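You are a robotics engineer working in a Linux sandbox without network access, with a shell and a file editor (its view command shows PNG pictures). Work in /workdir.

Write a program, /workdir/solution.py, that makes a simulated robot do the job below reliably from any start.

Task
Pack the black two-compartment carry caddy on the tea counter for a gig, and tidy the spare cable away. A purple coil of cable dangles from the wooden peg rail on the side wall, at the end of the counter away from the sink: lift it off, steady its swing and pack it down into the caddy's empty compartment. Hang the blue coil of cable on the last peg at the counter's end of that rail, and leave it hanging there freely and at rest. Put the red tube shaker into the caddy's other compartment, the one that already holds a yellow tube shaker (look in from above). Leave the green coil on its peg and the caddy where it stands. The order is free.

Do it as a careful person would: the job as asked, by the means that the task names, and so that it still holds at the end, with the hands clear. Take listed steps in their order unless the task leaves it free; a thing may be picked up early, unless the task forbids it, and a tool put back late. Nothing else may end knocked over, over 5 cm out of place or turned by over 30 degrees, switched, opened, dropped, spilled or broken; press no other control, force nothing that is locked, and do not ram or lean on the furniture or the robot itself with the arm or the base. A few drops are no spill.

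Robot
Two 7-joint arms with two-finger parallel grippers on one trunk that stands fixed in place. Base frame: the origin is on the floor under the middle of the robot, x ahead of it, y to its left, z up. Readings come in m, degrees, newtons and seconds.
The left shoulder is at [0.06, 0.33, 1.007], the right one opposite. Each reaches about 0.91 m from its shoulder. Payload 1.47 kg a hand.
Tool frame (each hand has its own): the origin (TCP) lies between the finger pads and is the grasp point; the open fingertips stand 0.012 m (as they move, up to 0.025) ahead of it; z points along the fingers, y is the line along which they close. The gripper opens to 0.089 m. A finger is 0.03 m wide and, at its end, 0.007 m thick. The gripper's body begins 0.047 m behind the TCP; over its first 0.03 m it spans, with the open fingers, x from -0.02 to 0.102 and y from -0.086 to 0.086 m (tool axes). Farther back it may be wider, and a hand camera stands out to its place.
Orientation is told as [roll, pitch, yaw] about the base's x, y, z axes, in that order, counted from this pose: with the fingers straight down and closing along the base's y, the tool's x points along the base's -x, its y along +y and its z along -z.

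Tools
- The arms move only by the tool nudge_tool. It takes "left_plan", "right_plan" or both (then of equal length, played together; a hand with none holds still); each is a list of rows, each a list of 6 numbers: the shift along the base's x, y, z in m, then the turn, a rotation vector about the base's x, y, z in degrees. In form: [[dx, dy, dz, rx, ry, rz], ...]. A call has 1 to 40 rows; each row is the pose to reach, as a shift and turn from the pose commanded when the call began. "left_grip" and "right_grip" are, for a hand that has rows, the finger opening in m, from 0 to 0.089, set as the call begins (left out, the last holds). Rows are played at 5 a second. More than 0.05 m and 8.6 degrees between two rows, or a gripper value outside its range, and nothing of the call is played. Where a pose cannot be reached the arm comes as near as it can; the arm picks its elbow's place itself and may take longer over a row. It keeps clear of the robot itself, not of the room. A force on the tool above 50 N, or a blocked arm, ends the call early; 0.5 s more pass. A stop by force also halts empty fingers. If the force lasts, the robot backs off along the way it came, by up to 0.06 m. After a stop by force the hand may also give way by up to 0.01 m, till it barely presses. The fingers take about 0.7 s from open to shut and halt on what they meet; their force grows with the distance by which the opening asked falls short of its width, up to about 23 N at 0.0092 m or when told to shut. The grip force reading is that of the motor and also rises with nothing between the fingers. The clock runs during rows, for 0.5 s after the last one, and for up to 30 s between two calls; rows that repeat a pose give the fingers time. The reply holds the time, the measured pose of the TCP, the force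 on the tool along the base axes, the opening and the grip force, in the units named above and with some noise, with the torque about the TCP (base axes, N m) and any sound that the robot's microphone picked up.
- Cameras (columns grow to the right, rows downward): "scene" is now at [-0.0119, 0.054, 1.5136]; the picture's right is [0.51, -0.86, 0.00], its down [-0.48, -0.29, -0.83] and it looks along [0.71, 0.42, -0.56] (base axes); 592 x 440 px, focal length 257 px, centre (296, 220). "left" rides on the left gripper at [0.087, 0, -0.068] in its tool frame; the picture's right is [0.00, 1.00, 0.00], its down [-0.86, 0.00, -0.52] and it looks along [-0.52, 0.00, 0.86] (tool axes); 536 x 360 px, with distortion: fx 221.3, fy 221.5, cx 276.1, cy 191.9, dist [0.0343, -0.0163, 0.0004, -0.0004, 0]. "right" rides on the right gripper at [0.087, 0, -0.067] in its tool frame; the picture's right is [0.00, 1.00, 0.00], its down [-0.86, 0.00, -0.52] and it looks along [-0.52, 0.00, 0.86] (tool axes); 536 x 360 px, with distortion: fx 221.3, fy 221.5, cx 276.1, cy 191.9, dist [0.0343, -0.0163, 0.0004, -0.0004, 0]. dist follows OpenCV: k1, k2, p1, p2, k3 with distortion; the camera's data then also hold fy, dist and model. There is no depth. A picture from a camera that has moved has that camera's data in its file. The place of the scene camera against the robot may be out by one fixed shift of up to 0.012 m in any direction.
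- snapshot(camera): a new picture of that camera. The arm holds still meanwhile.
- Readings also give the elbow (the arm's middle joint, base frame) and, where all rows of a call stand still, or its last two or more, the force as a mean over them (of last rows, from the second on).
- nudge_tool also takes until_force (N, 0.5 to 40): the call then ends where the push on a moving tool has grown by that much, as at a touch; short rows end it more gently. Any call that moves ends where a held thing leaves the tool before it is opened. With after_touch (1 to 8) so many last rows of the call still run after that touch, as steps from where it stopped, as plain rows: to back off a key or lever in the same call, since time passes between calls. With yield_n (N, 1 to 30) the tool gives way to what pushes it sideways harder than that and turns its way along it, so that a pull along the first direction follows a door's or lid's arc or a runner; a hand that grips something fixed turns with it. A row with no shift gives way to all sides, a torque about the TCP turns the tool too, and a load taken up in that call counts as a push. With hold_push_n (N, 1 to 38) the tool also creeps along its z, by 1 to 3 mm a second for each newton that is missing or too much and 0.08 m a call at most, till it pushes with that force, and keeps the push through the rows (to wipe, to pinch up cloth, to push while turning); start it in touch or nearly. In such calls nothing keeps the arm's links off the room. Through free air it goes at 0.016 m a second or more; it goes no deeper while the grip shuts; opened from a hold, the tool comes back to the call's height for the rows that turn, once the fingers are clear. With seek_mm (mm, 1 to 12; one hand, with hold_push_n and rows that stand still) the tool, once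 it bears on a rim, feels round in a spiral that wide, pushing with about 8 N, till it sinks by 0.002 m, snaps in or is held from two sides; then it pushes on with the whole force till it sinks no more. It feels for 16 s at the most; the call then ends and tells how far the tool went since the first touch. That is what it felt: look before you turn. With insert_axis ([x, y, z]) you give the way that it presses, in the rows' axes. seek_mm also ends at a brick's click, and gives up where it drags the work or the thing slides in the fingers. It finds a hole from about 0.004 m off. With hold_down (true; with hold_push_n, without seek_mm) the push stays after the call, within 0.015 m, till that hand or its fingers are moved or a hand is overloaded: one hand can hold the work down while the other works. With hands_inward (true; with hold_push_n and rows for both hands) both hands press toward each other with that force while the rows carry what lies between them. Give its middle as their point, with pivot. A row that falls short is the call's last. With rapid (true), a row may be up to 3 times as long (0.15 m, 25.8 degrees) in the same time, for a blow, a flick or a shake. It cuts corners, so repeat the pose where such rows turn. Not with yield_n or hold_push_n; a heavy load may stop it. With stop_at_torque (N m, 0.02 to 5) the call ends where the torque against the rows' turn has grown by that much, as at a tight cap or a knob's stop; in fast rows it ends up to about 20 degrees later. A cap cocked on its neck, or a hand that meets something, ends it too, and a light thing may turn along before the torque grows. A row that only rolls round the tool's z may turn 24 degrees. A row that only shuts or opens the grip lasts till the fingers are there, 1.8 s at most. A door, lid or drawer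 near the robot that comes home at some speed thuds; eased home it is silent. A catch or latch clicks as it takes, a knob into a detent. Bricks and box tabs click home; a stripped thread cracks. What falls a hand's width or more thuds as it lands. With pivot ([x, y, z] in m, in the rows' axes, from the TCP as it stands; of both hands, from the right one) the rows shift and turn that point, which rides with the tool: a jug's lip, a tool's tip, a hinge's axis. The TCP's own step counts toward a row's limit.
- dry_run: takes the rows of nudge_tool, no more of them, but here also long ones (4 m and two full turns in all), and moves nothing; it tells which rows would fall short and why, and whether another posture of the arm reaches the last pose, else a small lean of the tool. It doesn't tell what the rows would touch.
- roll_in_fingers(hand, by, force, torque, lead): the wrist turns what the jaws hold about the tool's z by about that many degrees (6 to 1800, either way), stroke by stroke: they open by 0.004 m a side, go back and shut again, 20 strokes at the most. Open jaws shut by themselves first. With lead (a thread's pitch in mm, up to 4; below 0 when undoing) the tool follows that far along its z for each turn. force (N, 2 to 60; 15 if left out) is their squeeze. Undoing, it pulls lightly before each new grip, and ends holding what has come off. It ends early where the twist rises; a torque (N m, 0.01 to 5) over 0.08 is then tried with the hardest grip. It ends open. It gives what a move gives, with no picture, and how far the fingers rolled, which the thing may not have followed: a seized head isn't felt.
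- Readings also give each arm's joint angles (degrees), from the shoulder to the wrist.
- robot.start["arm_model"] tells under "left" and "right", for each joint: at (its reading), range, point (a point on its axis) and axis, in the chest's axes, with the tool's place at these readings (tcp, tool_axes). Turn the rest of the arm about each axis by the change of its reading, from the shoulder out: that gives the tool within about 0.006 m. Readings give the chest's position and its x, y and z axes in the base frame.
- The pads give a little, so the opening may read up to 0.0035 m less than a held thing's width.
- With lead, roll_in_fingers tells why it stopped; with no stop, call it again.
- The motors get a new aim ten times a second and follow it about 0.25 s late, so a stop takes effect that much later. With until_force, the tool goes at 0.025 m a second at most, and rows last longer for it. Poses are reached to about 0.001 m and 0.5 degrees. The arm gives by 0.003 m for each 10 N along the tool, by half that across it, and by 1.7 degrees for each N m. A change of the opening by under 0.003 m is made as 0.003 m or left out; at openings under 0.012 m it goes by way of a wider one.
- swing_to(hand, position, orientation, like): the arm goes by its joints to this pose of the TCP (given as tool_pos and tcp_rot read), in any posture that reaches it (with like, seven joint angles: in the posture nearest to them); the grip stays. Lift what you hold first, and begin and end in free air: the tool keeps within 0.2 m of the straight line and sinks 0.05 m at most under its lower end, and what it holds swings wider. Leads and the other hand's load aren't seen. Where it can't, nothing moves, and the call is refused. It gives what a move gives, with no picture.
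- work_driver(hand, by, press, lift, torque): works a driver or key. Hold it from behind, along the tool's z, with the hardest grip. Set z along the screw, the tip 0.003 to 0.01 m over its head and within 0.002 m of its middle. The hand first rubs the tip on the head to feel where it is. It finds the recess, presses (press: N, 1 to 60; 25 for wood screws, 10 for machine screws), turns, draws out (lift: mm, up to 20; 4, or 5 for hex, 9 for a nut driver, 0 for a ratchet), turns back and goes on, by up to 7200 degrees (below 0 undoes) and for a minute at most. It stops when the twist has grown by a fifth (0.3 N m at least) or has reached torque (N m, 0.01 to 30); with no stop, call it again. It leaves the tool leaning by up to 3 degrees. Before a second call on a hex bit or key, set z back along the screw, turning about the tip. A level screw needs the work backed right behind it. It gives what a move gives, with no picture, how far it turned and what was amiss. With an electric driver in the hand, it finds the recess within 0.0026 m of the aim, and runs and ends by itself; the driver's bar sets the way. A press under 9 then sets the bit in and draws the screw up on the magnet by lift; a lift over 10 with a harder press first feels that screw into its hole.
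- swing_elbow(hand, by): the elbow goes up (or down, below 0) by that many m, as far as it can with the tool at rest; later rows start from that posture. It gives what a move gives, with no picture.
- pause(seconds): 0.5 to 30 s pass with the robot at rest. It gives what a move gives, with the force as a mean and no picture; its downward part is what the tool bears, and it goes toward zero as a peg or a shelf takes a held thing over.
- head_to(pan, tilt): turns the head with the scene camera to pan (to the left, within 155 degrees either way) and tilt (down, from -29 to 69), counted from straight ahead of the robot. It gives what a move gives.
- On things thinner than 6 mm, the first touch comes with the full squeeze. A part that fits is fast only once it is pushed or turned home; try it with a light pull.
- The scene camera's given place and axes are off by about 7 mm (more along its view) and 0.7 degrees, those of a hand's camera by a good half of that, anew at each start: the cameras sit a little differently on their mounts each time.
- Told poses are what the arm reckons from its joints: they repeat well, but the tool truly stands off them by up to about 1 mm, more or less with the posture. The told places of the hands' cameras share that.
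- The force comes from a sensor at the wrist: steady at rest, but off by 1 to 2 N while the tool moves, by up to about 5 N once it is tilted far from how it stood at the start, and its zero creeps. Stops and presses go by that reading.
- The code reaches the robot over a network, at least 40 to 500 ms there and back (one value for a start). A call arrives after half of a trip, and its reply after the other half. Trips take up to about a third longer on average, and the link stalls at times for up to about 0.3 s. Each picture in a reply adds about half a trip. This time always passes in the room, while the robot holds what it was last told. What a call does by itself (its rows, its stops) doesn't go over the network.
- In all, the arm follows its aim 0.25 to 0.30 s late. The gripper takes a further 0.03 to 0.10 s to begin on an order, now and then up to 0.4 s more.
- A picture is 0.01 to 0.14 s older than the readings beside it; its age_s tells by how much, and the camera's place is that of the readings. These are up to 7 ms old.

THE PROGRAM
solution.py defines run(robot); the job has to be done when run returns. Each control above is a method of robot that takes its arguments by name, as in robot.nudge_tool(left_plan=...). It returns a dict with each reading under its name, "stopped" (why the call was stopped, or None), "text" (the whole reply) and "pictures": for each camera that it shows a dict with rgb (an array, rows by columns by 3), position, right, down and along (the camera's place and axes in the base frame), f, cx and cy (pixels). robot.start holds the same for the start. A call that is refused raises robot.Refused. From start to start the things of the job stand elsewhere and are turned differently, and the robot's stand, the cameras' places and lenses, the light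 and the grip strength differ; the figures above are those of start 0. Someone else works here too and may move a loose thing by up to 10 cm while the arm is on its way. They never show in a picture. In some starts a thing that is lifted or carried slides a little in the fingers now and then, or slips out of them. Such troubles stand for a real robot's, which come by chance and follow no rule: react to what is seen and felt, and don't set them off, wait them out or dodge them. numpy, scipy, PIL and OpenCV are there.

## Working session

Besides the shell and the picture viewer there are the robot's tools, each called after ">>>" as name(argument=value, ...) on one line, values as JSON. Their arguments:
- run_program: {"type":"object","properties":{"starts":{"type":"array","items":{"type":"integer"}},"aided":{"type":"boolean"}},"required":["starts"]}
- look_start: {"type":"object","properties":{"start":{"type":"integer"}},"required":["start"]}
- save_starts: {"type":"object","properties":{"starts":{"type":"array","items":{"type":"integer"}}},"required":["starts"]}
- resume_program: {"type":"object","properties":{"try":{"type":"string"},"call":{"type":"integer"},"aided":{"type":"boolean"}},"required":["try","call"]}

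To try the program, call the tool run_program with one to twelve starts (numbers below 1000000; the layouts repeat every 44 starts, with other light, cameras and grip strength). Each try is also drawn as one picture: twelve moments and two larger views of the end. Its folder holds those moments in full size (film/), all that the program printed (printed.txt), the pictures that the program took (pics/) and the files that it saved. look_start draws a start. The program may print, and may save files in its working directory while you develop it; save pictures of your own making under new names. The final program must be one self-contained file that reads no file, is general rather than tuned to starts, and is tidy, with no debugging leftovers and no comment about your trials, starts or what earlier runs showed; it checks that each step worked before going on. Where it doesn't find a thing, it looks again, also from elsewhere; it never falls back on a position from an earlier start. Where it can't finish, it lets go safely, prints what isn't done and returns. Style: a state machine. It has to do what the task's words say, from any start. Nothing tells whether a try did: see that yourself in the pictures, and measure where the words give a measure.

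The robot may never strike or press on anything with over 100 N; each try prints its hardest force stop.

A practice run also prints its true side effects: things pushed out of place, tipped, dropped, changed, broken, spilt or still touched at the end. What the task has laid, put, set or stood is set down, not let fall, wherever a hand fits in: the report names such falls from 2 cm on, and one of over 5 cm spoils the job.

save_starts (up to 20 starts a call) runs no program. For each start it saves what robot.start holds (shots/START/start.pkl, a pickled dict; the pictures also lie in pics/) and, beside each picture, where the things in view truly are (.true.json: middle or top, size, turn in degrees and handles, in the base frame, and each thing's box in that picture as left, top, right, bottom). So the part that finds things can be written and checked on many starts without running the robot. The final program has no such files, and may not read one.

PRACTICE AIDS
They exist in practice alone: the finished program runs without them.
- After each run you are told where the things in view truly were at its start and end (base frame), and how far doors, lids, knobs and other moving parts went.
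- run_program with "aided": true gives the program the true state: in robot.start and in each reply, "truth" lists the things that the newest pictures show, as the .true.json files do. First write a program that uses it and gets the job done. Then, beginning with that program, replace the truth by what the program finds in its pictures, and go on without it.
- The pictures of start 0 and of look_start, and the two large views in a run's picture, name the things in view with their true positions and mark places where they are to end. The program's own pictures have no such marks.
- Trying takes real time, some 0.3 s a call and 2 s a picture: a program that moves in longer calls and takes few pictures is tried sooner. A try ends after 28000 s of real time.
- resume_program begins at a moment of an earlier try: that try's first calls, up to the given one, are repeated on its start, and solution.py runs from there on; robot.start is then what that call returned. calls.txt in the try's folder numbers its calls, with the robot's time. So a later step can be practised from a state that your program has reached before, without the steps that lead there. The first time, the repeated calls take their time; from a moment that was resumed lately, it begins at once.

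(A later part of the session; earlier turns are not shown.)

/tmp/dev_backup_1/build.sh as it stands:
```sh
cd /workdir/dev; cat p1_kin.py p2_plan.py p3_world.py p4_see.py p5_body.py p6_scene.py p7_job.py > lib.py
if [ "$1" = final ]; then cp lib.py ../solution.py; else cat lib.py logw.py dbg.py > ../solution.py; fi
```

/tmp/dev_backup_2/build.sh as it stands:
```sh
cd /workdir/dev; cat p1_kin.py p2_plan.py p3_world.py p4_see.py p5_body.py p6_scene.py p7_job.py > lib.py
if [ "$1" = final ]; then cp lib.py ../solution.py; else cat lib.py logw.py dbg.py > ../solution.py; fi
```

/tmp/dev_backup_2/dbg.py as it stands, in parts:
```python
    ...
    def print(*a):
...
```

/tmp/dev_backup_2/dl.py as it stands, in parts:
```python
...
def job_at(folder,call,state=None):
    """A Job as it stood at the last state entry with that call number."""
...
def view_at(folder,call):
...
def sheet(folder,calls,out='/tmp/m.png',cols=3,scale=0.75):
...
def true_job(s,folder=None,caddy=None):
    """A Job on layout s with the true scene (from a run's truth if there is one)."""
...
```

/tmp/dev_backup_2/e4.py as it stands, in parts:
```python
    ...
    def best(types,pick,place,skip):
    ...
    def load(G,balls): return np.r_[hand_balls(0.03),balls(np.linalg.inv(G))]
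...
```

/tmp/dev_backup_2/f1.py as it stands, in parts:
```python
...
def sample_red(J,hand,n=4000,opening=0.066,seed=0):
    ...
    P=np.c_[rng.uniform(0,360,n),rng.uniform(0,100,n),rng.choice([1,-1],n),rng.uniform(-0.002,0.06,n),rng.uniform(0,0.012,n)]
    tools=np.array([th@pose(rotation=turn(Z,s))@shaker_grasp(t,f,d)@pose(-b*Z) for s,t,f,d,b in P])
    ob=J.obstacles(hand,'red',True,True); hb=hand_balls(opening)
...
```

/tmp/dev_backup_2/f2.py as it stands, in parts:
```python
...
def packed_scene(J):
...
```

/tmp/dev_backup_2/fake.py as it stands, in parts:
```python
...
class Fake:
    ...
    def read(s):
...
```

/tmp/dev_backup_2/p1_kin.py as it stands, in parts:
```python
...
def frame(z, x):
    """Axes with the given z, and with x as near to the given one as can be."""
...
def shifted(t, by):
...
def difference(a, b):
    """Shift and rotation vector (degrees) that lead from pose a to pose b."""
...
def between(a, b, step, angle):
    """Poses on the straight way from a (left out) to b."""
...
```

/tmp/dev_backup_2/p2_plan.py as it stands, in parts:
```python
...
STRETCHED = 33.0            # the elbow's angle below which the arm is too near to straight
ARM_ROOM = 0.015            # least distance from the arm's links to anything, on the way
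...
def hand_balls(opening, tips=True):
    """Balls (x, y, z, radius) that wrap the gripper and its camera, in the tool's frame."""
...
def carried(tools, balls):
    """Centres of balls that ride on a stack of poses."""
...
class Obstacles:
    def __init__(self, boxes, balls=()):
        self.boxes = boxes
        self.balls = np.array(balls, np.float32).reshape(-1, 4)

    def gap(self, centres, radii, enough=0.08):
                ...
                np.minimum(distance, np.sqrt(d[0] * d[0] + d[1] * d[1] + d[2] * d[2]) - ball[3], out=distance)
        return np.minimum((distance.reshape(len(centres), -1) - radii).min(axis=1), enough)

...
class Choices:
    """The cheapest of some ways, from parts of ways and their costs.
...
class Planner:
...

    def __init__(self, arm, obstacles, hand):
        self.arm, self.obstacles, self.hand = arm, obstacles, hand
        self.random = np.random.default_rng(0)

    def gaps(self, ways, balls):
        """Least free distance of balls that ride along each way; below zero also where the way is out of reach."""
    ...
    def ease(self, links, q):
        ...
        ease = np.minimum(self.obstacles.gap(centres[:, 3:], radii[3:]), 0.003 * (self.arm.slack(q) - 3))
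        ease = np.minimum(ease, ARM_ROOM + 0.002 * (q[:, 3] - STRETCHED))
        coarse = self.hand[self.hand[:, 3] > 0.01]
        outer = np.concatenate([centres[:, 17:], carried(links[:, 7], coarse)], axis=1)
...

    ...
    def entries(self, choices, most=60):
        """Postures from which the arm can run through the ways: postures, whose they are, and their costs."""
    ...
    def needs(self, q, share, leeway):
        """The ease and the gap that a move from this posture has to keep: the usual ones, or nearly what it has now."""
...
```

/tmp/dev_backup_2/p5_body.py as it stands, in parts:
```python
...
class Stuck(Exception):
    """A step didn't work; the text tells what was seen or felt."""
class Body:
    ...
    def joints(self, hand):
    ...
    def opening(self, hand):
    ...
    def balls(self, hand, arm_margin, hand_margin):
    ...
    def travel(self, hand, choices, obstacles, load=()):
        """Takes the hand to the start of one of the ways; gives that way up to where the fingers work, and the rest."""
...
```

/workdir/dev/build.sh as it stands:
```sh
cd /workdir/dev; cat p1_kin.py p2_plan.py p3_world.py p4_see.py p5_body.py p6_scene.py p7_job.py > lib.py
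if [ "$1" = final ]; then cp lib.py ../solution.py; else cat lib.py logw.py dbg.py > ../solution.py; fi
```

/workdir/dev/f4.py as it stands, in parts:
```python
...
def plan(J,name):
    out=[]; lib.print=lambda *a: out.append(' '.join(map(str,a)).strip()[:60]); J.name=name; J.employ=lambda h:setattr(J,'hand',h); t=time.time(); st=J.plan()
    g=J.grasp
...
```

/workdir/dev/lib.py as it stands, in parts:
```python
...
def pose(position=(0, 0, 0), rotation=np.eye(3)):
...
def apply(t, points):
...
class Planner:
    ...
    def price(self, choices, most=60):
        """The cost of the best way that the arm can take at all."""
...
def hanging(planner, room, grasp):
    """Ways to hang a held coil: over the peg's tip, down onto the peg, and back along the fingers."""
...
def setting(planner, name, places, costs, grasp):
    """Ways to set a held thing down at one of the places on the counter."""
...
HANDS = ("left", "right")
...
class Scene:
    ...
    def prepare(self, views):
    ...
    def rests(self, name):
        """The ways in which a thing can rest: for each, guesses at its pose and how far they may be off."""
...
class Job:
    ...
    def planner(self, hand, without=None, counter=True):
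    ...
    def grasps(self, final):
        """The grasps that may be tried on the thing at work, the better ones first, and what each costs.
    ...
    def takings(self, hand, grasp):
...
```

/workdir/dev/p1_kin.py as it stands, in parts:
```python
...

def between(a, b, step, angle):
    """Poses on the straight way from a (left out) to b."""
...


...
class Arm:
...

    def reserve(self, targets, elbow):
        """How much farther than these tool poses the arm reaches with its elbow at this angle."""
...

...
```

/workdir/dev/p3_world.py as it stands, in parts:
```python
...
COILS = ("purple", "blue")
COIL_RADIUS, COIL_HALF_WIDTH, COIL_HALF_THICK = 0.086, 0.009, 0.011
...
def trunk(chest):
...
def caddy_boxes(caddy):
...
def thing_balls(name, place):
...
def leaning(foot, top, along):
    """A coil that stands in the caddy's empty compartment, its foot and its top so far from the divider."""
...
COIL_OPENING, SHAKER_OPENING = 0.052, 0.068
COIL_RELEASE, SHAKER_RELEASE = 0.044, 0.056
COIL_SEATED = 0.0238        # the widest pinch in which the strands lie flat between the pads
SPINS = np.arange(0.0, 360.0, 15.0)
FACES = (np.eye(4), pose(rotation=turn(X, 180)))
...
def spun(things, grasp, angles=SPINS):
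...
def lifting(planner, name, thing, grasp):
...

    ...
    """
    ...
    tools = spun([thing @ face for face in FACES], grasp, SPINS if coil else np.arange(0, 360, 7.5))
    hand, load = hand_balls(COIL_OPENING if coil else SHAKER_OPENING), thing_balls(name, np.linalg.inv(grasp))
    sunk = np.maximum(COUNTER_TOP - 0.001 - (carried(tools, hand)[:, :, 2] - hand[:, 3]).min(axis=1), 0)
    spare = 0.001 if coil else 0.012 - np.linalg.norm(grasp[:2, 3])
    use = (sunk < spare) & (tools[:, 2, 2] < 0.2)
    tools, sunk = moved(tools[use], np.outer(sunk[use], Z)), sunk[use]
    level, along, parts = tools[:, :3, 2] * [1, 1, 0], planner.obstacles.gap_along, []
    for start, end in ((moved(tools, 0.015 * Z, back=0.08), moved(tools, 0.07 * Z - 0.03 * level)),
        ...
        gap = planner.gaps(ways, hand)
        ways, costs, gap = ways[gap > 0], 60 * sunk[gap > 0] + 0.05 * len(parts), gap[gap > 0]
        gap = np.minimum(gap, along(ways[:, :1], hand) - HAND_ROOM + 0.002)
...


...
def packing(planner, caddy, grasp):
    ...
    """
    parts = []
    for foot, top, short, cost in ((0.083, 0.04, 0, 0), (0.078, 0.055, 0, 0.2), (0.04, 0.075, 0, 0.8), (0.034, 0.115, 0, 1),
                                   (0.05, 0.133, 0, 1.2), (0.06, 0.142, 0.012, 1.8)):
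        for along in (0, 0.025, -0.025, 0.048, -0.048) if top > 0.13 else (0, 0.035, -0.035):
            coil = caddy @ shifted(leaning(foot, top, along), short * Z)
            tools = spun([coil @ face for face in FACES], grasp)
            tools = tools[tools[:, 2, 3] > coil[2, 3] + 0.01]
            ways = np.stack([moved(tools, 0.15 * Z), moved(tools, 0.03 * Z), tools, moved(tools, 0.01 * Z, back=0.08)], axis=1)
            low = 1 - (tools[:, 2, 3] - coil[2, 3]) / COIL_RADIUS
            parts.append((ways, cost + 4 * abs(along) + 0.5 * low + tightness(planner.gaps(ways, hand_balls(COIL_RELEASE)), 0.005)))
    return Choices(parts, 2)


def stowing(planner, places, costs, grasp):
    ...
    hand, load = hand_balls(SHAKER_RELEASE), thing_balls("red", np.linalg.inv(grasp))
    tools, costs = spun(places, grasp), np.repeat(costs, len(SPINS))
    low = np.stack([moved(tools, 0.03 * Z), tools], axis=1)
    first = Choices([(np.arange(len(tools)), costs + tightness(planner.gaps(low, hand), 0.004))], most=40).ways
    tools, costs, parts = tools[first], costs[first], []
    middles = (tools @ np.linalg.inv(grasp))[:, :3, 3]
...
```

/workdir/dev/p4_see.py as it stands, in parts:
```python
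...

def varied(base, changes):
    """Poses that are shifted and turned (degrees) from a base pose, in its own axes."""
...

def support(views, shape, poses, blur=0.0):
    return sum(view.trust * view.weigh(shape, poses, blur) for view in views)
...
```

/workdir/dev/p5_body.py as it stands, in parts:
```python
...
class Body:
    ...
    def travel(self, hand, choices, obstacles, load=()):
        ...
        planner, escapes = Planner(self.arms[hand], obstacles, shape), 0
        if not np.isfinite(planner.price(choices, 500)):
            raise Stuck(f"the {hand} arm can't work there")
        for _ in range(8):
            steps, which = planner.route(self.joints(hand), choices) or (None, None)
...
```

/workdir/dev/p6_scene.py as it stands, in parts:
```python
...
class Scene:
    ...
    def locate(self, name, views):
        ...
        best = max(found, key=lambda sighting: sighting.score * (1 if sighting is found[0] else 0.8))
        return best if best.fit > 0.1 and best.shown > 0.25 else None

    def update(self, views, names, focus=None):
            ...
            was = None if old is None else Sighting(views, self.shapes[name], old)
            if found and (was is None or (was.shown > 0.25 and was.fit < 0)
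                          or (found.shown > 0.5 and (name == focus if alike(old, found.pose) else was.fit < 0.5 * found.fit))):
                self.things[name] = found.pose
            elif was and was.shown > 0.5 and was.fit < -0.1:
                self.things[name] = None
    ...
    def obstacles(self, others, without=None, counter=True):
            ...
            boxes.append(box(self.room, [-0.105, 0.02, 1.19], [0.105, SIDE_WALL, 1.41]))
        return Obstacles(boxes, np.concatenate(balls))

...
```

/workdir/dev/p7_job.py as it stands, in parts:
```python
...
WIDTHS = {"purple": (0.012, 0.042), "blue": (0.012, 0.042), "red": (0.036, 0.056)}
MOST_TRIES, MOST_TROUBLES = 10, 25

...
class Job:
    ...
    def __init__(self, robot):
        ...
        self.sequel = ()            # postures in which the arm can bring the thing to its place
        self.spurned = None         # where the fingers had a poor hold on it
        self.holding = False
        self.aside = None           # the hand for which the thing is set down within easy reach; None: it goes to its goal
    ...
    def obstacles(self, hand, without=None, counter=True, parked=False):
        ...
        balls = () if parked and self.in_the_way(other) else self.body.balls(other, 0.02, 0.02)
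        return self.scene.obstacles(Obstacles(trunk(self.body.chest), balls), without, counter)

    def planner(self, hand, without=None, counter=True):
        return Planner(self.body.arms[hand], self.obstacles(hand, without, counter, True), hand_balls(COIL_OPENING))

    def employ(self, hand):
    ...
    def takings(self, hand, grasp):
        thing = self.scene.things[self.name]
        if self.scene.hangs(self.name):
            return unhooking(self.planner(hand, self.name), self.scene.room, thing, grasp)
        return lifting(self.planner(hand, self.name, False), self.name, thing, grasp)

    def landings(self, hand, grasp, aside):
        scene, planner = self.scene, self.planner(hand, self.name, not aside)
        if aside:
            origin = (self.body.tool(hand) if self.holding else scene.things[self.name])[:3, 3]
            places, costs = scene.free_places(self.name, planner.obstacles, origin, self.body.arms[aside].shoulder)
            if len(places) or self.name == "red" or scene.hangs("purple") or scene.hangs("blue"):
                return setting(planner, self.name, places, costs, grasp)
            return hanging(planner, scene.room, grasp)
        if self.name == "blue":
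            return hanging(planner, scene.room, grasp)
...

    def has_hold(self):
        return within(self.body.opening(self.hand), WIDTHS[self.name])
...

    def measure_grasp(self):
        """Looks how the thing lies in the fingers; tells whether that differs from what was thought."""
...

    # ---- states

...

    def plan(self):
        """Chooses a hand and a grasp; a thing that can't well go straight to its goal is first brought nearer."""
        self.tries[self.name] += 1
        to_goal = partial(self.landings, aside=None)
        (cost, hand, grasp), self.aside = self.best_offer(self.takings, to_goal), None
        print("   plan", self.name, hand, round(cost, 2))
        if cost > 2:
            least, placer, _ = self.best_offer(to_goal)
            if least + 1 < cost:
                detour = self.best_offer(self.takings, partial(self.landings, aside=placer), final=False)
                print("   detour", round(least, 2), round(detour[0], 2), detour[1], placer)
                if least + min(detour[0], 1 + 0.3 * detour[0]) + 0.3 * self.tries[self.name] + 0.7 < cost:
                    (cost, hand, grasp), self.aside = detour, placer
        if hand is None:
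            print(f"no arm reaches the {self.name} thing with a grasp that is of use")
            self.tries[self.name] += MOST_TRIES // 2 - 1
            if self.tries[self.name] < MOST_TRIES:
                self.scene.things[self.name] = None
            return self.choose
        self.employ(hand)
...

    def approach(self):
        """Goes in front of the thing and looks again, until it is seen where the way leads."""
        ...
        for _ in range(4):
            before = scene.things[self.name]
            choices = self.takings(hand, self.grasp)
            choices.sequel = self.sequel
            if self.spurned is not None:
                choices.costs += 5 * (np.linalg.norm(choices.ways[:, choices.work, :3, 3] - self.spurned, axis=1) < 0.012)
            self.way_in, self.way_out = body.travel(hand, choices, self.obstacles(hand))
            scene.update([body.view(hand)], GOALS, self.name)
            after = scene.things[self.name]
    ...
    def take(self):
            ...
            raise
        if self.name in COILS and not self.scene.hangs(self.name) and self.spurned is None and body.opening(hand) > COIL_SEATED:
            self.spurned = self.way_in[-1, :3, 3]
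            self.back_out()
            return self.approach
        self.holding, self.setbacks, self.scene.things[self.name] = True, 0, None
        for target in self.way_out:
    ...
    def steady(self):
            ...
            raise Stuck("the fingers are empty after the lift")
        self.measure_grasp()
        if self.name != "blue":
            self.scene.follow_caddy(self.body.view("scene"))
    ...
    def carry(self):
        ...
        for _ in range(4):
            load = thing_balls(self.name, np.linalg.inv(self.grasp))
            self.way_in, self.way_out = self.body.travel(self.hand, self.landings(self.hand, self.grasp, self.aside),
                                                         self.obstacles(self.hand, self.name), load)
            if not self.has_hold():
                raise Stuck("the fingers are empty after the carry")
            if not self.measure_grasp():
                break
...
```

View /tmp/m.png

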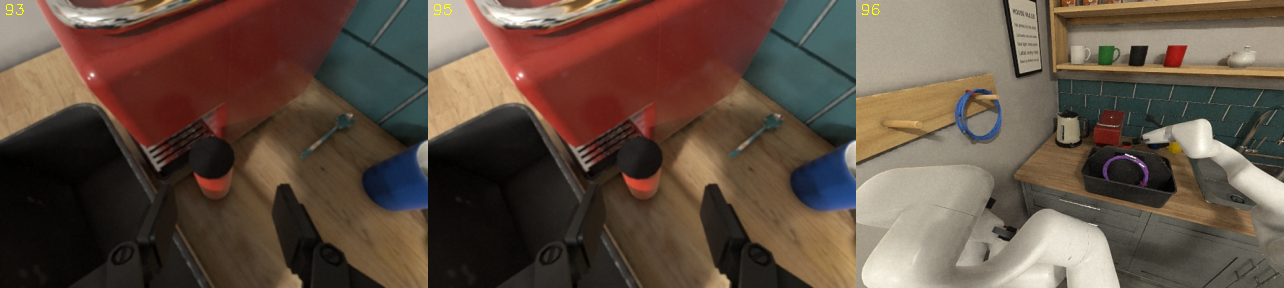

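```bash
cd /workdir/dev; sed -i 's/shaker_grasp(t,f,d)@/shaker_grasp(t,f,d,0)@/' f1.py; python f2.py 12; python - <<'EOF'
from f4 import *
J=true_job(12); packed_scene(J); J.name='red'; J.hand='right'
for h in HANDS:
  pl=J.planner(h,'red'); out=[]
  for g,c in J.grasps(False):
    ch=J.takings(h,g)
    if len(ch.costs): out.append((round(pl.price(ch),2),round(ch.costs.min(),2),len(ch.costs),int(round(np.degrees(np.arccos(abs(g[2,2]))))),int(np.sign(g[1,1])),round(0.06-g[2,3],3),round(np.hypot(*g[:2,3]),3)))
  print(h,[tuple(map(float,o)) for o in sorted(out)[:10]])
EOF
```

```text
12 {'caddy': array([ 0.213, -0.469]), 'mach': array([ 0.508, -0.349]), 'ket': array([ 0.528, -0.091]), 'red': array([ 0.41 , -0.454])}
   left hand -0.003 arm -0.016 elbow 45 [14.887 54.774 -1.     0.023  0.006]
   left hand -0.004 arm -0.027 elbow 48 [21.052 67.647  1.     0.013  0.008]
   right hand 0.009 arm 0.014 elbow 46 [51.696 48.508 -1.     0.008  0.011]
   right hand 0.006 arm 0.007 elbow 44 [57.475 51.075 -1.     0.009  0.004]
   right hand 0.006 arm 0.007 elbow 48 [68.678 68.224  1.    -0.     0.011]
   right hand 0.005 arm 0.009 elbow 43 [66.792 64.295  1.     0.001  0.003]
left []
right [(2.06, 1.56, 2.0, 55.0, -1.0, 0.002, 0.008)]
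```

```bash
cd /workdir/dev; python - <<'EOF'
from dl import *
f='../runs/016_start22'; st,log,states=pickle.load(open(f+'/log.pkl','rb'))
C=[c for c in range(126,149) if log[c-1][0]=='snapshot']; print(C); sheet(f,C[:6])
R=np.linalg.inv(states[-1][5]['caddy'])
for s in states:
    if s[1]>=124: print(s[0],s[1],None if s[5]['things']['red'] is None else (apply(R,s[5]['things']['red'][:3,3]),s[5]['things']['red'][2,2].round(2)))
J,_=job_at(f,132,'inspect'); V=J.scene.prepare([view_at(f,c) for c in C if 132<c<=138]); sh=J.scene.shapes['red']
tr=pose([0.555,-0.529,0.974]); print('true',apply(R,tr[:3,3]))
for p in (J.scene.things['red'],tr):
  s=Sighting(V,sh,p); print(s.fit,s.shown,s.score)
for g,sp in J.scene.rests('red'):
    s=search(V,sh,g,sp); print(apply(R,s.pose[:3,3]),s.fit,s.shown,s.score)
EOF
```

```text
[130, 132, 136, 138, 141, 143, 146, 148]
release 124 None
choose 132 (array([0.034, 0.01 , 0.06 ]), np.float64(1.0))
inspect 132 (array([0.034, 0.01 , 0.06 ]), np.float64(1.0))
choose 138 (array([-0.013,  0.022,  0.023]), np.float64(0.0))
plan 138 (array([-0.013,  0.022,  0.023]), np.float64(0.0))
choose 138 None
search 138 None
choose 143 (array([ 0.06 , -0.069,  0.023]), np.float64(0.0))
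inspect 143 (array([ 0.06 , -0.069,  0.023]), np.float64(0.0))
choose 148 None
search 148 None
choose 168 None
inspect 168 None
choose 173 None
finish 173 None
true [0.032 0.01  0.064]
-0.061767303643492144 1.0000954891329208 -0.0007971741142682731
-0.09586518179213714 1.0000954368386399 -0.0012646241812035441
[0.388 0.172 0.06 ] 0.0 0.0 0.0
[-0.013  0.022  0.023] 0.26175500079667724 0.4685513613839588 0.001364081412669021
```

View /tmp/m.png

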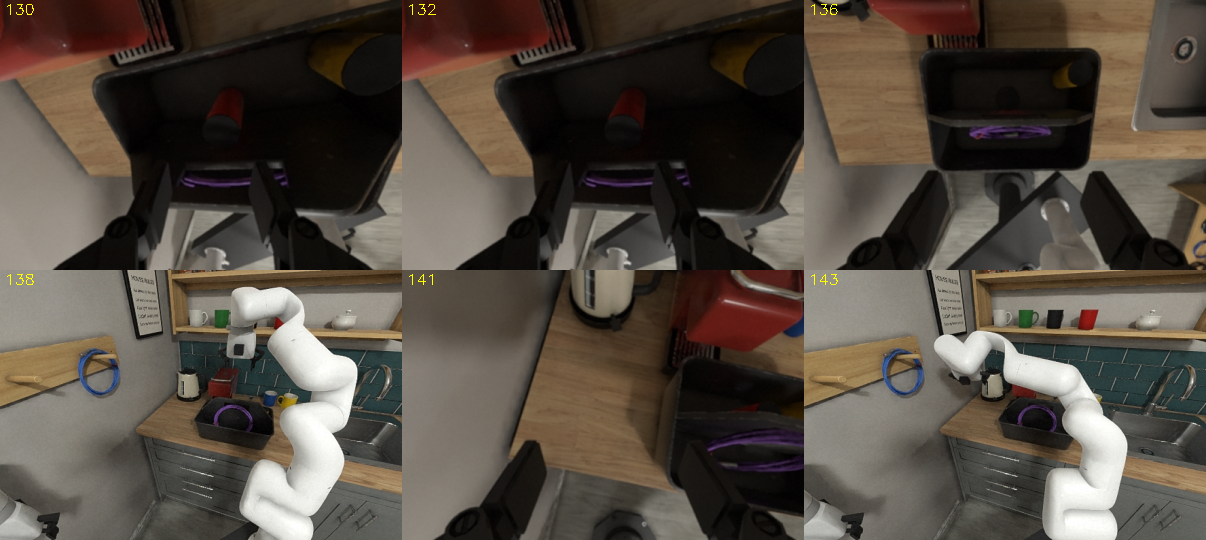

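```bash
cd /workdir/dev; python - <<'EOF'
from dl import *
import glob
for f in sorted(glob.glob('../runs/01[3-6]*')):
    try: st,log,states=pickle.load(open(f+'/log.pkl','rb'))
    except: continue
    out=[]
    for j,s in enumerate(states):
        if s[0]=='take' and s[2]=='blue':
            h=s[3]
            for i in range(s[1],states[j+1][1]):
                n,k,r=log[i]
                if k.get(h+'_grip')==0:
                    p=np.array(r[h+'_tool_pos']); c=[t for t in log[i-1][2]['truth'] if t['name']=='coiled cable' and np.linalg.norm(t['centre']-p)<0.13]
                    if c:
                        c=c[0]; d=p-c['centre']; a=(np.degrees(np.arctan2(d[1],d[0]))-c['yaw'])%360
                        out.append('a%3.0f m%2.0f t%2.0f w%.1f'%(a,a%30,np.degrees(np.arccos(abs(s[4][2,2]))),1000*r[h+'_opening']))
    if out: print(f[8:],' | '.join(out))
EOF
```

```text
013_start0 a166 m16 t 0 w22.8
013_start1 a 33 m 3 t 0 w28.3
013_start10 a340 m10 t 0 w22.7
013_start2 a342 m12 t 0 w22.9
013_start3 a338 m 8 t 0 w22.8
013_start40 a154 m 4 t 0 w24.8
014_start48 a 81 m21 t 0 w25.1
014_start50 a147 m27 t 0 w28.1
014_start51 a 33 m 3 t 0 w27.6
014_start52 a164 m14 t 0 w22.7 | a161 m11 t 0 w22.7
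014_start55 a348 m18 t 0 w23.2
014_start56 a 27 m27 t 0 w25.2
014_start57 a144 m24 t 0 w28.1
014_start61 a337 m 7 t 0 w22.8
014_start72 a172 m22 t 0 w26.4
014_start75 a279 m 9 t 0 w25.7
014_start79 a 48 m18 t 0 w22.7
016_start100 a350 m20 t 0 w24.0 | a332 m 2 t 0 w26.4
016_start116 a171 m21 t 0 w25.6 | a180 m 0 t 0 w28.5
016_start14 a344 m14 t 0 w22.8
016_start15 a328 m28 t 0 w27.9 | a344 m14 t 0 w22.7
016_start16 a282 m12 t 0 w26.9 | a293 m23 t 0 w27.2
016_start18 a204 m24 t 0 w23.1
016_start19 a 48 m18 t 0 w22.8
016_start21 a304 m 4 t 0 w22.8
016_start22 a 75 m15 t 0 w28.1 | a 65 m 5 t 0 w26.3
016_start4 a 24 m24 t 0 w23.1 | a 18 m18 t 0 w22.9 | a 17 m17 t 0 w22.9
016_start84 a142 m22 t 0 w28.1 | a128 m 8 t 0 w22.9
```

```bash
cd /workdir/dev; python - <<'EOF'
def sub(f,a,b):
    s=open(f).read(); assert s.count(a)==1,(f,a,s.count(a)); open(f,'w').write(s.replace(a,b))

# ---- geometry: varied moves to p1
s=open('p4_see.py').read(); i=s.index('def varied('); j=s.index('def support(')
varied=s[i:j]; open('p4_see.py','w').write(s[:i]+s[j:])
sub('p1_kin.py','def between(',varied+'def between(')
sub('p1_kin.py','''    def reserve(self, targets, elbow):''','''    def lameness(self, q):
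        """Degrees to the nearest posture in which some small move of the tool takes a large one of the joints."""
        shoulder, wrist = (np.hypot(q[:, bend], 0.5 * (np.abs(q[:, roll]) - 90)) for bend, roll in ((1, 2), (5, 4)))
        return np.minimum(np.minimum(shoulder, wrist), np.hypot(q[:, 1], q[:, 5]))

    def reserve(self, targets, elbow):''')

# ---- planner
f='p2_plan.py'
sub(f,'''        ease = np.minimum(ease, ARM_ROOM + 0.002 * (q[:, 3] - STRETCHED))
''','''        ease = np.minimum(ease, np.minimum(ARM_ROOM + 0.002 * (q[:, 3] - STRETCHED), 0.004 * self.arm.lameness(q)))
''')
sub(f,'''    def __init__(self, boxes, balls=()):
        self.boxes = boxes
''','''    """Boxes and balls to keep clear of; all of them count as smaller by the leeway."""

    def __init__(self, boxes, balls=(), leeway=0.0):
        self.boxes, self.leeway = boxes, leeway
''')
sub(f,'''.reshape(len(centres), -1) - radii).min(axis=1), enough)''','''.reshape(len(centres), -1) - radii).min(axis=1) + self.leeway, enough)''')
sub(f,'''    def __init__(self, arm, obstacles, hand):
        self.arm, self.obstacles, self.hand = arm, obstacles, hand
        self.random = np.random.default_rng(0)
''','''    def __init__(self, arm, obstacles, hand, thorough=False):
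        self.arm, self.obstacles, self.hand, self.thorough = arm, obstacles, hand, thorough
        self.random = np.random.default_rng(0)

    def scatter(self, poses, costs, spread, copies):
        """Poses and their costs; for a thorough search also copies that are off by up to the spread, in their own axes."""
        which = np.repeat(np.arange(len(poses)), copies * self.thorough)
        changes = np.random.default_rng(0).uniform(-1, 1, (len(which), 6))
        costs = np.broadcast_to(costs, len(poses))
        return (np.concatenate([poses, varied(poses[which], changes * spread)]),
                np.concatenate([costs, costs[which] + np.mean(changes ** 2, axis=1)]))
''')

# ---- ways
f='p3_world.py'
sub(f,'''    hand, load = hand_balls(COIL_OPENING if coil else SHAKER_OPENING), thing_balls(name, np.linalg.inv(grasp))
    sunk =''','''    tools, extra = planner.scatter(tools, 0, (0.006, 0.004, 0.005, 0, 7, 0), 0 if coil else 20)
    hand, load = hand_balls(COIL_OPENING if coil else SHAKER_OPENING), thing_balls(name, np.linalg.inv(grasp))
    sunk =''')
sub(f,'''    tools, sunk = moved(tools[use], np.outer(sunk[use], Z)), sunk[use]
''','''    tools, extra = moved(tools[use], np.outer(sunk[use], Z)), (extra + 60 * sunk)[use]
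''')
sub(f,'''60 * sunk[gap > 0] + 0.05''','''extra[gap > 0] + 0.05''')
sub(f,'''    parts = []
    for foot, top, short, cost in ((0.083, 0.04, 0, 0), (0.078, 0.055, 0, 0.2), (0.04, 0.075, 0, 0.8), (0.034, 0.115, 0, 1),
                                   (0.05, 0.133, 0, 1.2), (0.06, 0.142, 0.012, 1.8)):
        for along in (0, 0.025, -0.025, 0.048, -0.048) if top > 0.13 else (0, 0.035, -0.035):
            coil = caddy @ shifted(leaning(foot, top, along), short * Z)
            tools = spun([coil @ face for face in FACES], grasp)
            tools = tools[tools[:, 2, 3] > coil[2, 3] + 0.01]
            ways = np.stack([moved(tools, 0.15 * Z), moved(tools, 0.03 * Z), tools, moved(tools, 0.01 * Z, back=0.08)], axis=1)
            low = 1 - (tools[:, 2, 3] - coil[2, 3]) / COIL_RADIUS
            parts.append((ways, cost + 4 * abs(along) + 0.5 * low + tightness(planner.gaps(ways, hand_balls(COIL_RELEASE)), 0.005)))
    return Choices(parts, 2)
''','''    leans = ((0.083, 0.04, 0, 0), (0.078, 0.055, 0, 0.2), (0.04, 0.075, 0, 0.8), (0.034, 0.115, 0, 1),
             (0.05, 0.133, 0, 1.2), (0.06, 0.142, 0.012, 1.8))
    coils, costs = zip(*[(caddy @ shifted(leaning(foot, top, along), short * Z) @ face, cost + 4 * abs(along))
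                         for foot, top, short, cost in leans for along in (0, 0.022, -0.022, 0.044, -0.044) for face in FACES])
    coils, costs = planner.scatter(np.array(coils), costs, (0.003, 0.012, 0.01, 12, 6, 7.5), 15)
    ring = thing_balls("purple", np.eye(4))
    fits = planner.obstacles.gap(carried(coils, ring), ring[:, 3]) > -0.004
    tools, costs = spun(coils[fits], grasp), np.repeat(costs[fits], len(SPINS))
    low = 1 - (tools - tools @ np.linalg.inv(grasp))[:, 2, 3] / COIL_RADIUS
    tools, costs = tools[low < 0.88], (costs + 0.5 * low)[low < 0.88]
    ways = np.stack([moved(tools, 0.15 * Z), moved(tools, 0.03 * Z), tools, moved(tools, 0.01 * Z, back=0.08)], axis=1)
    return Choices([(ways, costs + tightness(planner.gaps(ways, hand_balls(COIL_RELEASE)), 0.005))], 2)
''')
sub(f,'''    tools, costs = spun(places, grasp), np.repeat(costs, len(SPINS))
    low = np.stack([moved(tools, 0.03 * Z), tools], axis=1)
    first = Choices([(np.arange(len(tools)), costs + tightness(planner.gaps(low, hand), 0.004))], most=40).ways
''','''    places, costs = planner.scatter(places, costs, (0.01, 0.01, 0, 9, 9, 7.5), 5)
    tools, costs = spun(places, grasp), np.repeat(costs, len(SPINS))
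    low = np.stack([moved(tools, 0.03 * Z), tools], axis=1)
    gap = planner.gaps(low, hand)
    gap[gap > 0] = np.minimum(gap[gap > 0], planner.gaps(low[gap > 0, :1], load) + 0.005)
    first = Choices([(np.arange(len(tools)), costs + tightness(gap, 0.004))], most=40 + 80 * planner.thorough).ways
''')

# ---- body
sub('p5_body.py','''        if not np.isfinite(planner.price(choices, 500)):
            raise Stuck(f"the {hand} arm can't work there")
''','''        if not np.isfinite(planner.price(choices, 500)):
            raise Stuck(f"the {hand} arm can't work there")
''')

# ---- scene
f='p6_scene.py'
sub(f,'''        return Obstacles(boxes, np.concatenate(balls))''','''        return Obstacles(boxes, np.concatenate(balls), others.leeway)''')
sub(f,'''        return best if best.fit > 0.1 and best.shown > 0.25 else None
''','''        balls, walls = thing_balls(name, best.pose), Obstacles([] if self.caddy is None else caddy_boxes(self.caddy))
        return best if best.fit > 0.1 and best.shown > 0.25 and walls.gap(balls[None, :, :3], balls[:, 3])[0] > -0.018 else None
''')
sub(f,'''(was.shown > 0.25 and was.fit < 0)''','''(was.shown > 0.25 and was.fit < -0.15)''')
sub(f,'''was.shown > 0.5 and was.fit < -0.1:''','''was.shown > 0.5 and was.fit < -0.15:''')

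# ---- job
f='p7_job.py'
sub(f,'''MOST_TRIES, MOST_TROUBLES = 10, 25''','''MOST_TRIES, MOST_TROUBLES = 16, 30
LEEWAYS = (0, 0, 0.003, 0.006)      # by how much the margins are cut as the search for a way grows more thorough''')
sub(f,'''        self.spurned = None         # where the fingers had a poor hold on it
''','''        self.spurned = []           # where the fingers had a poor hold on it
        self.looks = None           # its pose in the tool's frame as the hand's camera, with its own error, sees it
        self.effort = 0             # how hard ways are searched for
''')
sub(f,'''Obstacles(trunk(self.body.chest), balls), without, counter)''','''Obstacles(trunk(self.body.chest), balls, LEEWAYS[self.effort]), without, counter)''')
sub(f,'''self.obstacles(hand, without, counter, True), hand_balls(COIL_OPENING))
''','''self.obstacles(hand, without, counter, True), hand_balls(COIL_OPENING), self.effort > 0)

    def go(self, job, without=None, load=()):
        """Takes the hand at work to the start of one of the job's ways, with no more effort than that needs."""
        try:
            for self.effort in range(len(LEEWAYS)):
                choices = job(self.hand, self.grasp)
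                if self.planner(self.hand, without).price(choices, 500) < 3 + 3 * self.effort:
                    break
            self.way_in, self.way_out = self.body.travel(self.hand, choices, self.obstacles(self.hand, without), load)
        finally:
            self.effort = 0
''')
sub(f,'''        thing = self.scene.things[self.name]
        if self.scene.hangs(self.name):
            return unhooking(self.planner(hand, self.name), self.scene.room, thing, grasp)
        return lifting(self.planner(hand, self.name, False), self.name, thing, grasp)
''','''        thing = self.scene.things[self.name]
        if self.scene.hangs(self.name):
            choices = unhooking(self.planner(hand, self.name), self.scene.room, thing, grasp)
        else:
            choices = lifting(self.planner(hand, self.name, False), self.name, thing, grasp)
        for spot in self.spurned:
            choices.costs += 2 * (np.linalg.norm(choices.ways[:, choices.work, :3, 3] - spot, axis=1) < 0.017)
        choices.sequel = self.sequel
        return choices
''')
sub(f,'''            before = scene.things[self.name]
            choices = self.takings(hand, self.grasp)
            choices.sequel = self.sequel
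            if self.spurned is not None:
                choices.costs += 5 * (np.linalg.norm(choices.ways[:, choices.work, :3, 3] - self.spurned, axis=1) < 0.012)
            self.way_in, self.way_out = body.travel(hand, choices, self.obstacles(hand))
''','''            before = scene.things[self.name]
            self.go(self.takings)
''')
sub(f,'''            load = thing_balls(self.name, np.linalg.inv(self.grasp))
            self.way_in, self.way_out = self.body.travel(self.hand, self.landings(self.hand, self.grasp, self.aside),
                                                         self.obstacles(self.hand, self.name), load)
''','''            self.go(partial(self.landings, aside=self.aside), self.name, thing_balls(self.name, np.linalg.inv(self.grasp)))
''')
s=open(f).read(); i=s.index('    def measure_grasp('); j=s.index('    # ---- states')
s=s[:i]+'''    def look_in_hand(self, expected):
        """The pose in the tool's frame, near the expected one, in which the hand's camera sees the held thing; or None."""
        view, tool = self.scene.prepare([self.body.view(self.hand)])[0], self.body.tool(self.hand)
        found = trace_coil(view, self.name, tool @ expected) if self.name in COILS else trace_shaker(view, tool @ expected, tool)
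        return None if found is None else np.linalg.inv(tool) @ found

    def has_slid(self):
        """Looks whether the thing has moved in the fingers, and corrects the grasp if so."""
        before = np.linalg.inv(self.grasp) if self.looks is None else self.looks
        after = self.look_in_hand(before)
        if after is None:
            print("   in hand: not seen")
            return False
        shift, spin = difference(before, after)
        print("   in hand", np.round(1000 * shift), np.round(spin))
        if np.linalg.norm(shift) < (0.014 if self.name in COILS else 0.009) and np.linalg.norm(spin) < 9:
            return False
        self.grasp, self.looks = self.grasp @ before @ np.linalg.inv(after), after
        return True

'''+s[j:]
i=s.index('    def plan(self):'); j=s.index('    def approach(')
s=s[:i]+'''    def plan(self):
        """Chooses a hand and a grasp, searching harder while there is none."""
        self.tries[self.name] += 1
        self.sequel, self.spurned = (), []
        for self.effort in range(3):
            hand, grasp, self.aside = self.best_course()
            if hand:
                postures, _, costs = self.planner(hand, self.name).entries(self.landings(hand, grasp, self.aside), 200)
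                self.grasp, self.sequel, self.effort = grasp, postures[costs < costs.min(initial=99) + 0.6], 0
                self.employ(hand)
                return self.approach
        print(f"no arm reaches the {self.name} thing with a grasp that is of use")
        self.effort = 0
        self.tries[self.name] += MOST_TRIES // 3
        if self.tries[self.name] < MOST_TRIES:
            self.scene.things[self.name] = None
        return self.choose

'''+s[j:]
open(f,'w').write(s)
sub(f,'''    def has_hold(self):''','''    def best_course(self):
        """A hand and a grasp; and, if the thing had better be brought nearer first, the hand that is to take it from there."""
        to_goal = partial(self.landings, aside=None)
        cost, hand, grasp = self.best_offer(self.takings, to_goal)
        print("   plan", self.name, hand, round(cost, 2), self.effort)
        if cost > 2:
            least, placer, _ = self.best_offer(to_goal)
            if least + 1 < cost:
                detour, *first = self.best_offer(self.takings, partial(self.landings, aside=placer), final=False)
                print("   detour", round(least, 2), round(detour, 2), first[0], placer)
                if least + min(detour, 1 + 0.3 * detour) + 0.3 * self.tries[self.name] + 0.7 < cost:
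                    return *first, placer
        return hand, grasp, None

    def has_hold(self):''')
sub(f,'''        if self.name in COILS and not self.scene.hangs(self.name) and self.spurned is None and body.opening(hand) > COIL_SEATED:
            self.spurned = self.way_in[-1, :3, 3]
            self.back_out()
            return self.approach
''','''        if self.name in COILS and not self.scene.hangs(self.name) and len(self.spurned) < 3 and body.opening(hand) > COIL_SEATED:
            self.spurned.append(self.way_in[-1, :3, 3])
            self.back_out()
            return self.approach
        if self.name == "red":
            meant = self.way_in[-1] @ np.linalg.inv(self.grasp)
            axes = frame(thing[:3, 2] * np.sign(thing[:3, 2] @ meant[:3, 2]), meant[:3, 0])
            self.grasp = np.linalg.inv(pose(thing[:3, 3], axes)) @ self.way_in[-1]
            self.grasp[:3, 3] -= self.grasp[:3, 1] * (self.grasp[:3, 1] @ self.grasp[:3, 3])
        self.looks = self.look_in_hand(np.linalg.inv(self.grasp))
''')
sub(f,'''        self.measure_grasp()
        if self.name''','''        self.has_slid()
        if self.name''')
sub(f,'''            if not self.measure_grasp():''','''            if not self.has_slid():''')
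EOF
sed -i "s/lib.print=lambda \*a: out.append(' '.join(map(str,a)).strip()\[:60\])/lib.print=lambda *a: out.append(' '.join(map(str,a)).strip()[:40])/" f4.py
sh build.sh; python f4.py purple,red 5 12 14 0 1
```

```text
5 plan purple left 3.53 0 | aside None tilt 45 d 0.068 s 0.086 | 7s
5 plan red left 1.01 0 | aside None tilt 45 d 0.018 s 0.000 | 4s
12 plan purple left 0.76 0 | aside None tilt 30 d 0.068 s 0.086 | 6s
12 plan red None inf 0; detour 1.72 3.48 right left | aside left tilt 55 d 0.002 s 0.008 | 20s
14 plan purple left 0.76 0 | aside None tilt 30 d 0.068 s 0.086 | 8s
14 plan red None inf 0; detour 1.72 1.52 left left | aside left tilt 55 d 0.035 s 0.000 | 33s
0 plan purple left 0.76 0 | aside None tilt 30 d 0.068 s 0.086 | 6s
0 plan red left 1.71 0 | aside None tilt 10 d 0.018 s 0.000 | 22s
1 plan purple right 0.76 0 | aside None tilt 30 d 0.068 s 0.086 | 15s
1 plan red right 1.22 0 | aside None tilt 45 d 0.005 s 0.000 | 7s
```

```bash
cd /workdir/dev; python - <<'EOF'
def sub(f,a,b):
    s=open(f).read(); assert s.count(a)==1,(f,a,s.count(a)); open(f,'w').write(s.replace(a,b))
sub('p7_job.py','''            if len(places) or self.name == "red" or scene.hangs("purple") or scene.hangs("blue"):
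                return setting(planner, self.name, places, costs, grasp)
            return hanging(planner, scene.room, grasp)
''','''            options = [setting(planner, self.name, places, costs, grasp)]
            if self.holding and self.name in COILS and not any(scene.hangs(name) for name in COILS):
                options.append(hanging(planner, scene.room, grasp))
            return Choices([(choices.ways, choices.costs) for choices in options], 2)
''')
EOF
sh build.sh; python - <<'EOF'
from dl import *
J,_=job_at('../runs/016_start93',35,'carry'); J.holding=True
for a in (None,'left'):
  for J.effort in range(4):
    t=time.time(); ch=J.landings('left',J.grasp,a); print(a,J.effort,len(ch.costs),J.planner('left','purple').price(ch,500),round(time.time()-t,1))
J,_=job_at('../runs/016_start14',112,'carry'); J.holding=True
for J.effort in range(4):
    t=time.time(); ch=J.landings('left',J.grasp,None); print(J.effort,len(ch.costs),J.planner('left','red').price(ch,500),round(time.time()-t,1))
J,_=job_at('../runs/016_start100',96,'plan'); t=time.time(); J.employ=lambda h:None; print(J.plan().__name__,time.time()-t)
EOF
```

```text
None 0 0 inf 0.1
None 1 0 inf 0.2
None 2 2 3.0045371909590433 0.4
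None 3 10 2.782659329191036 0.6
left 0 12 0.4684711924855945 0.5
left 1 12 0.4684711924855945 0.5
left 2 12 0.23173257375119255 0.5
left 3 12 0.059641098994593994 0.5
0 0 inf 0.1
1 120 2.9847385700853586 1.7
2 120 1.8246203418378197 1.7
3 120 1.3825540869985185 2.1
   plan red None inf 0
   detour 2.31 inf None left
   plan red None inf 1
   detour 2.22 2.96 right right
approach 66.60502409934998
```

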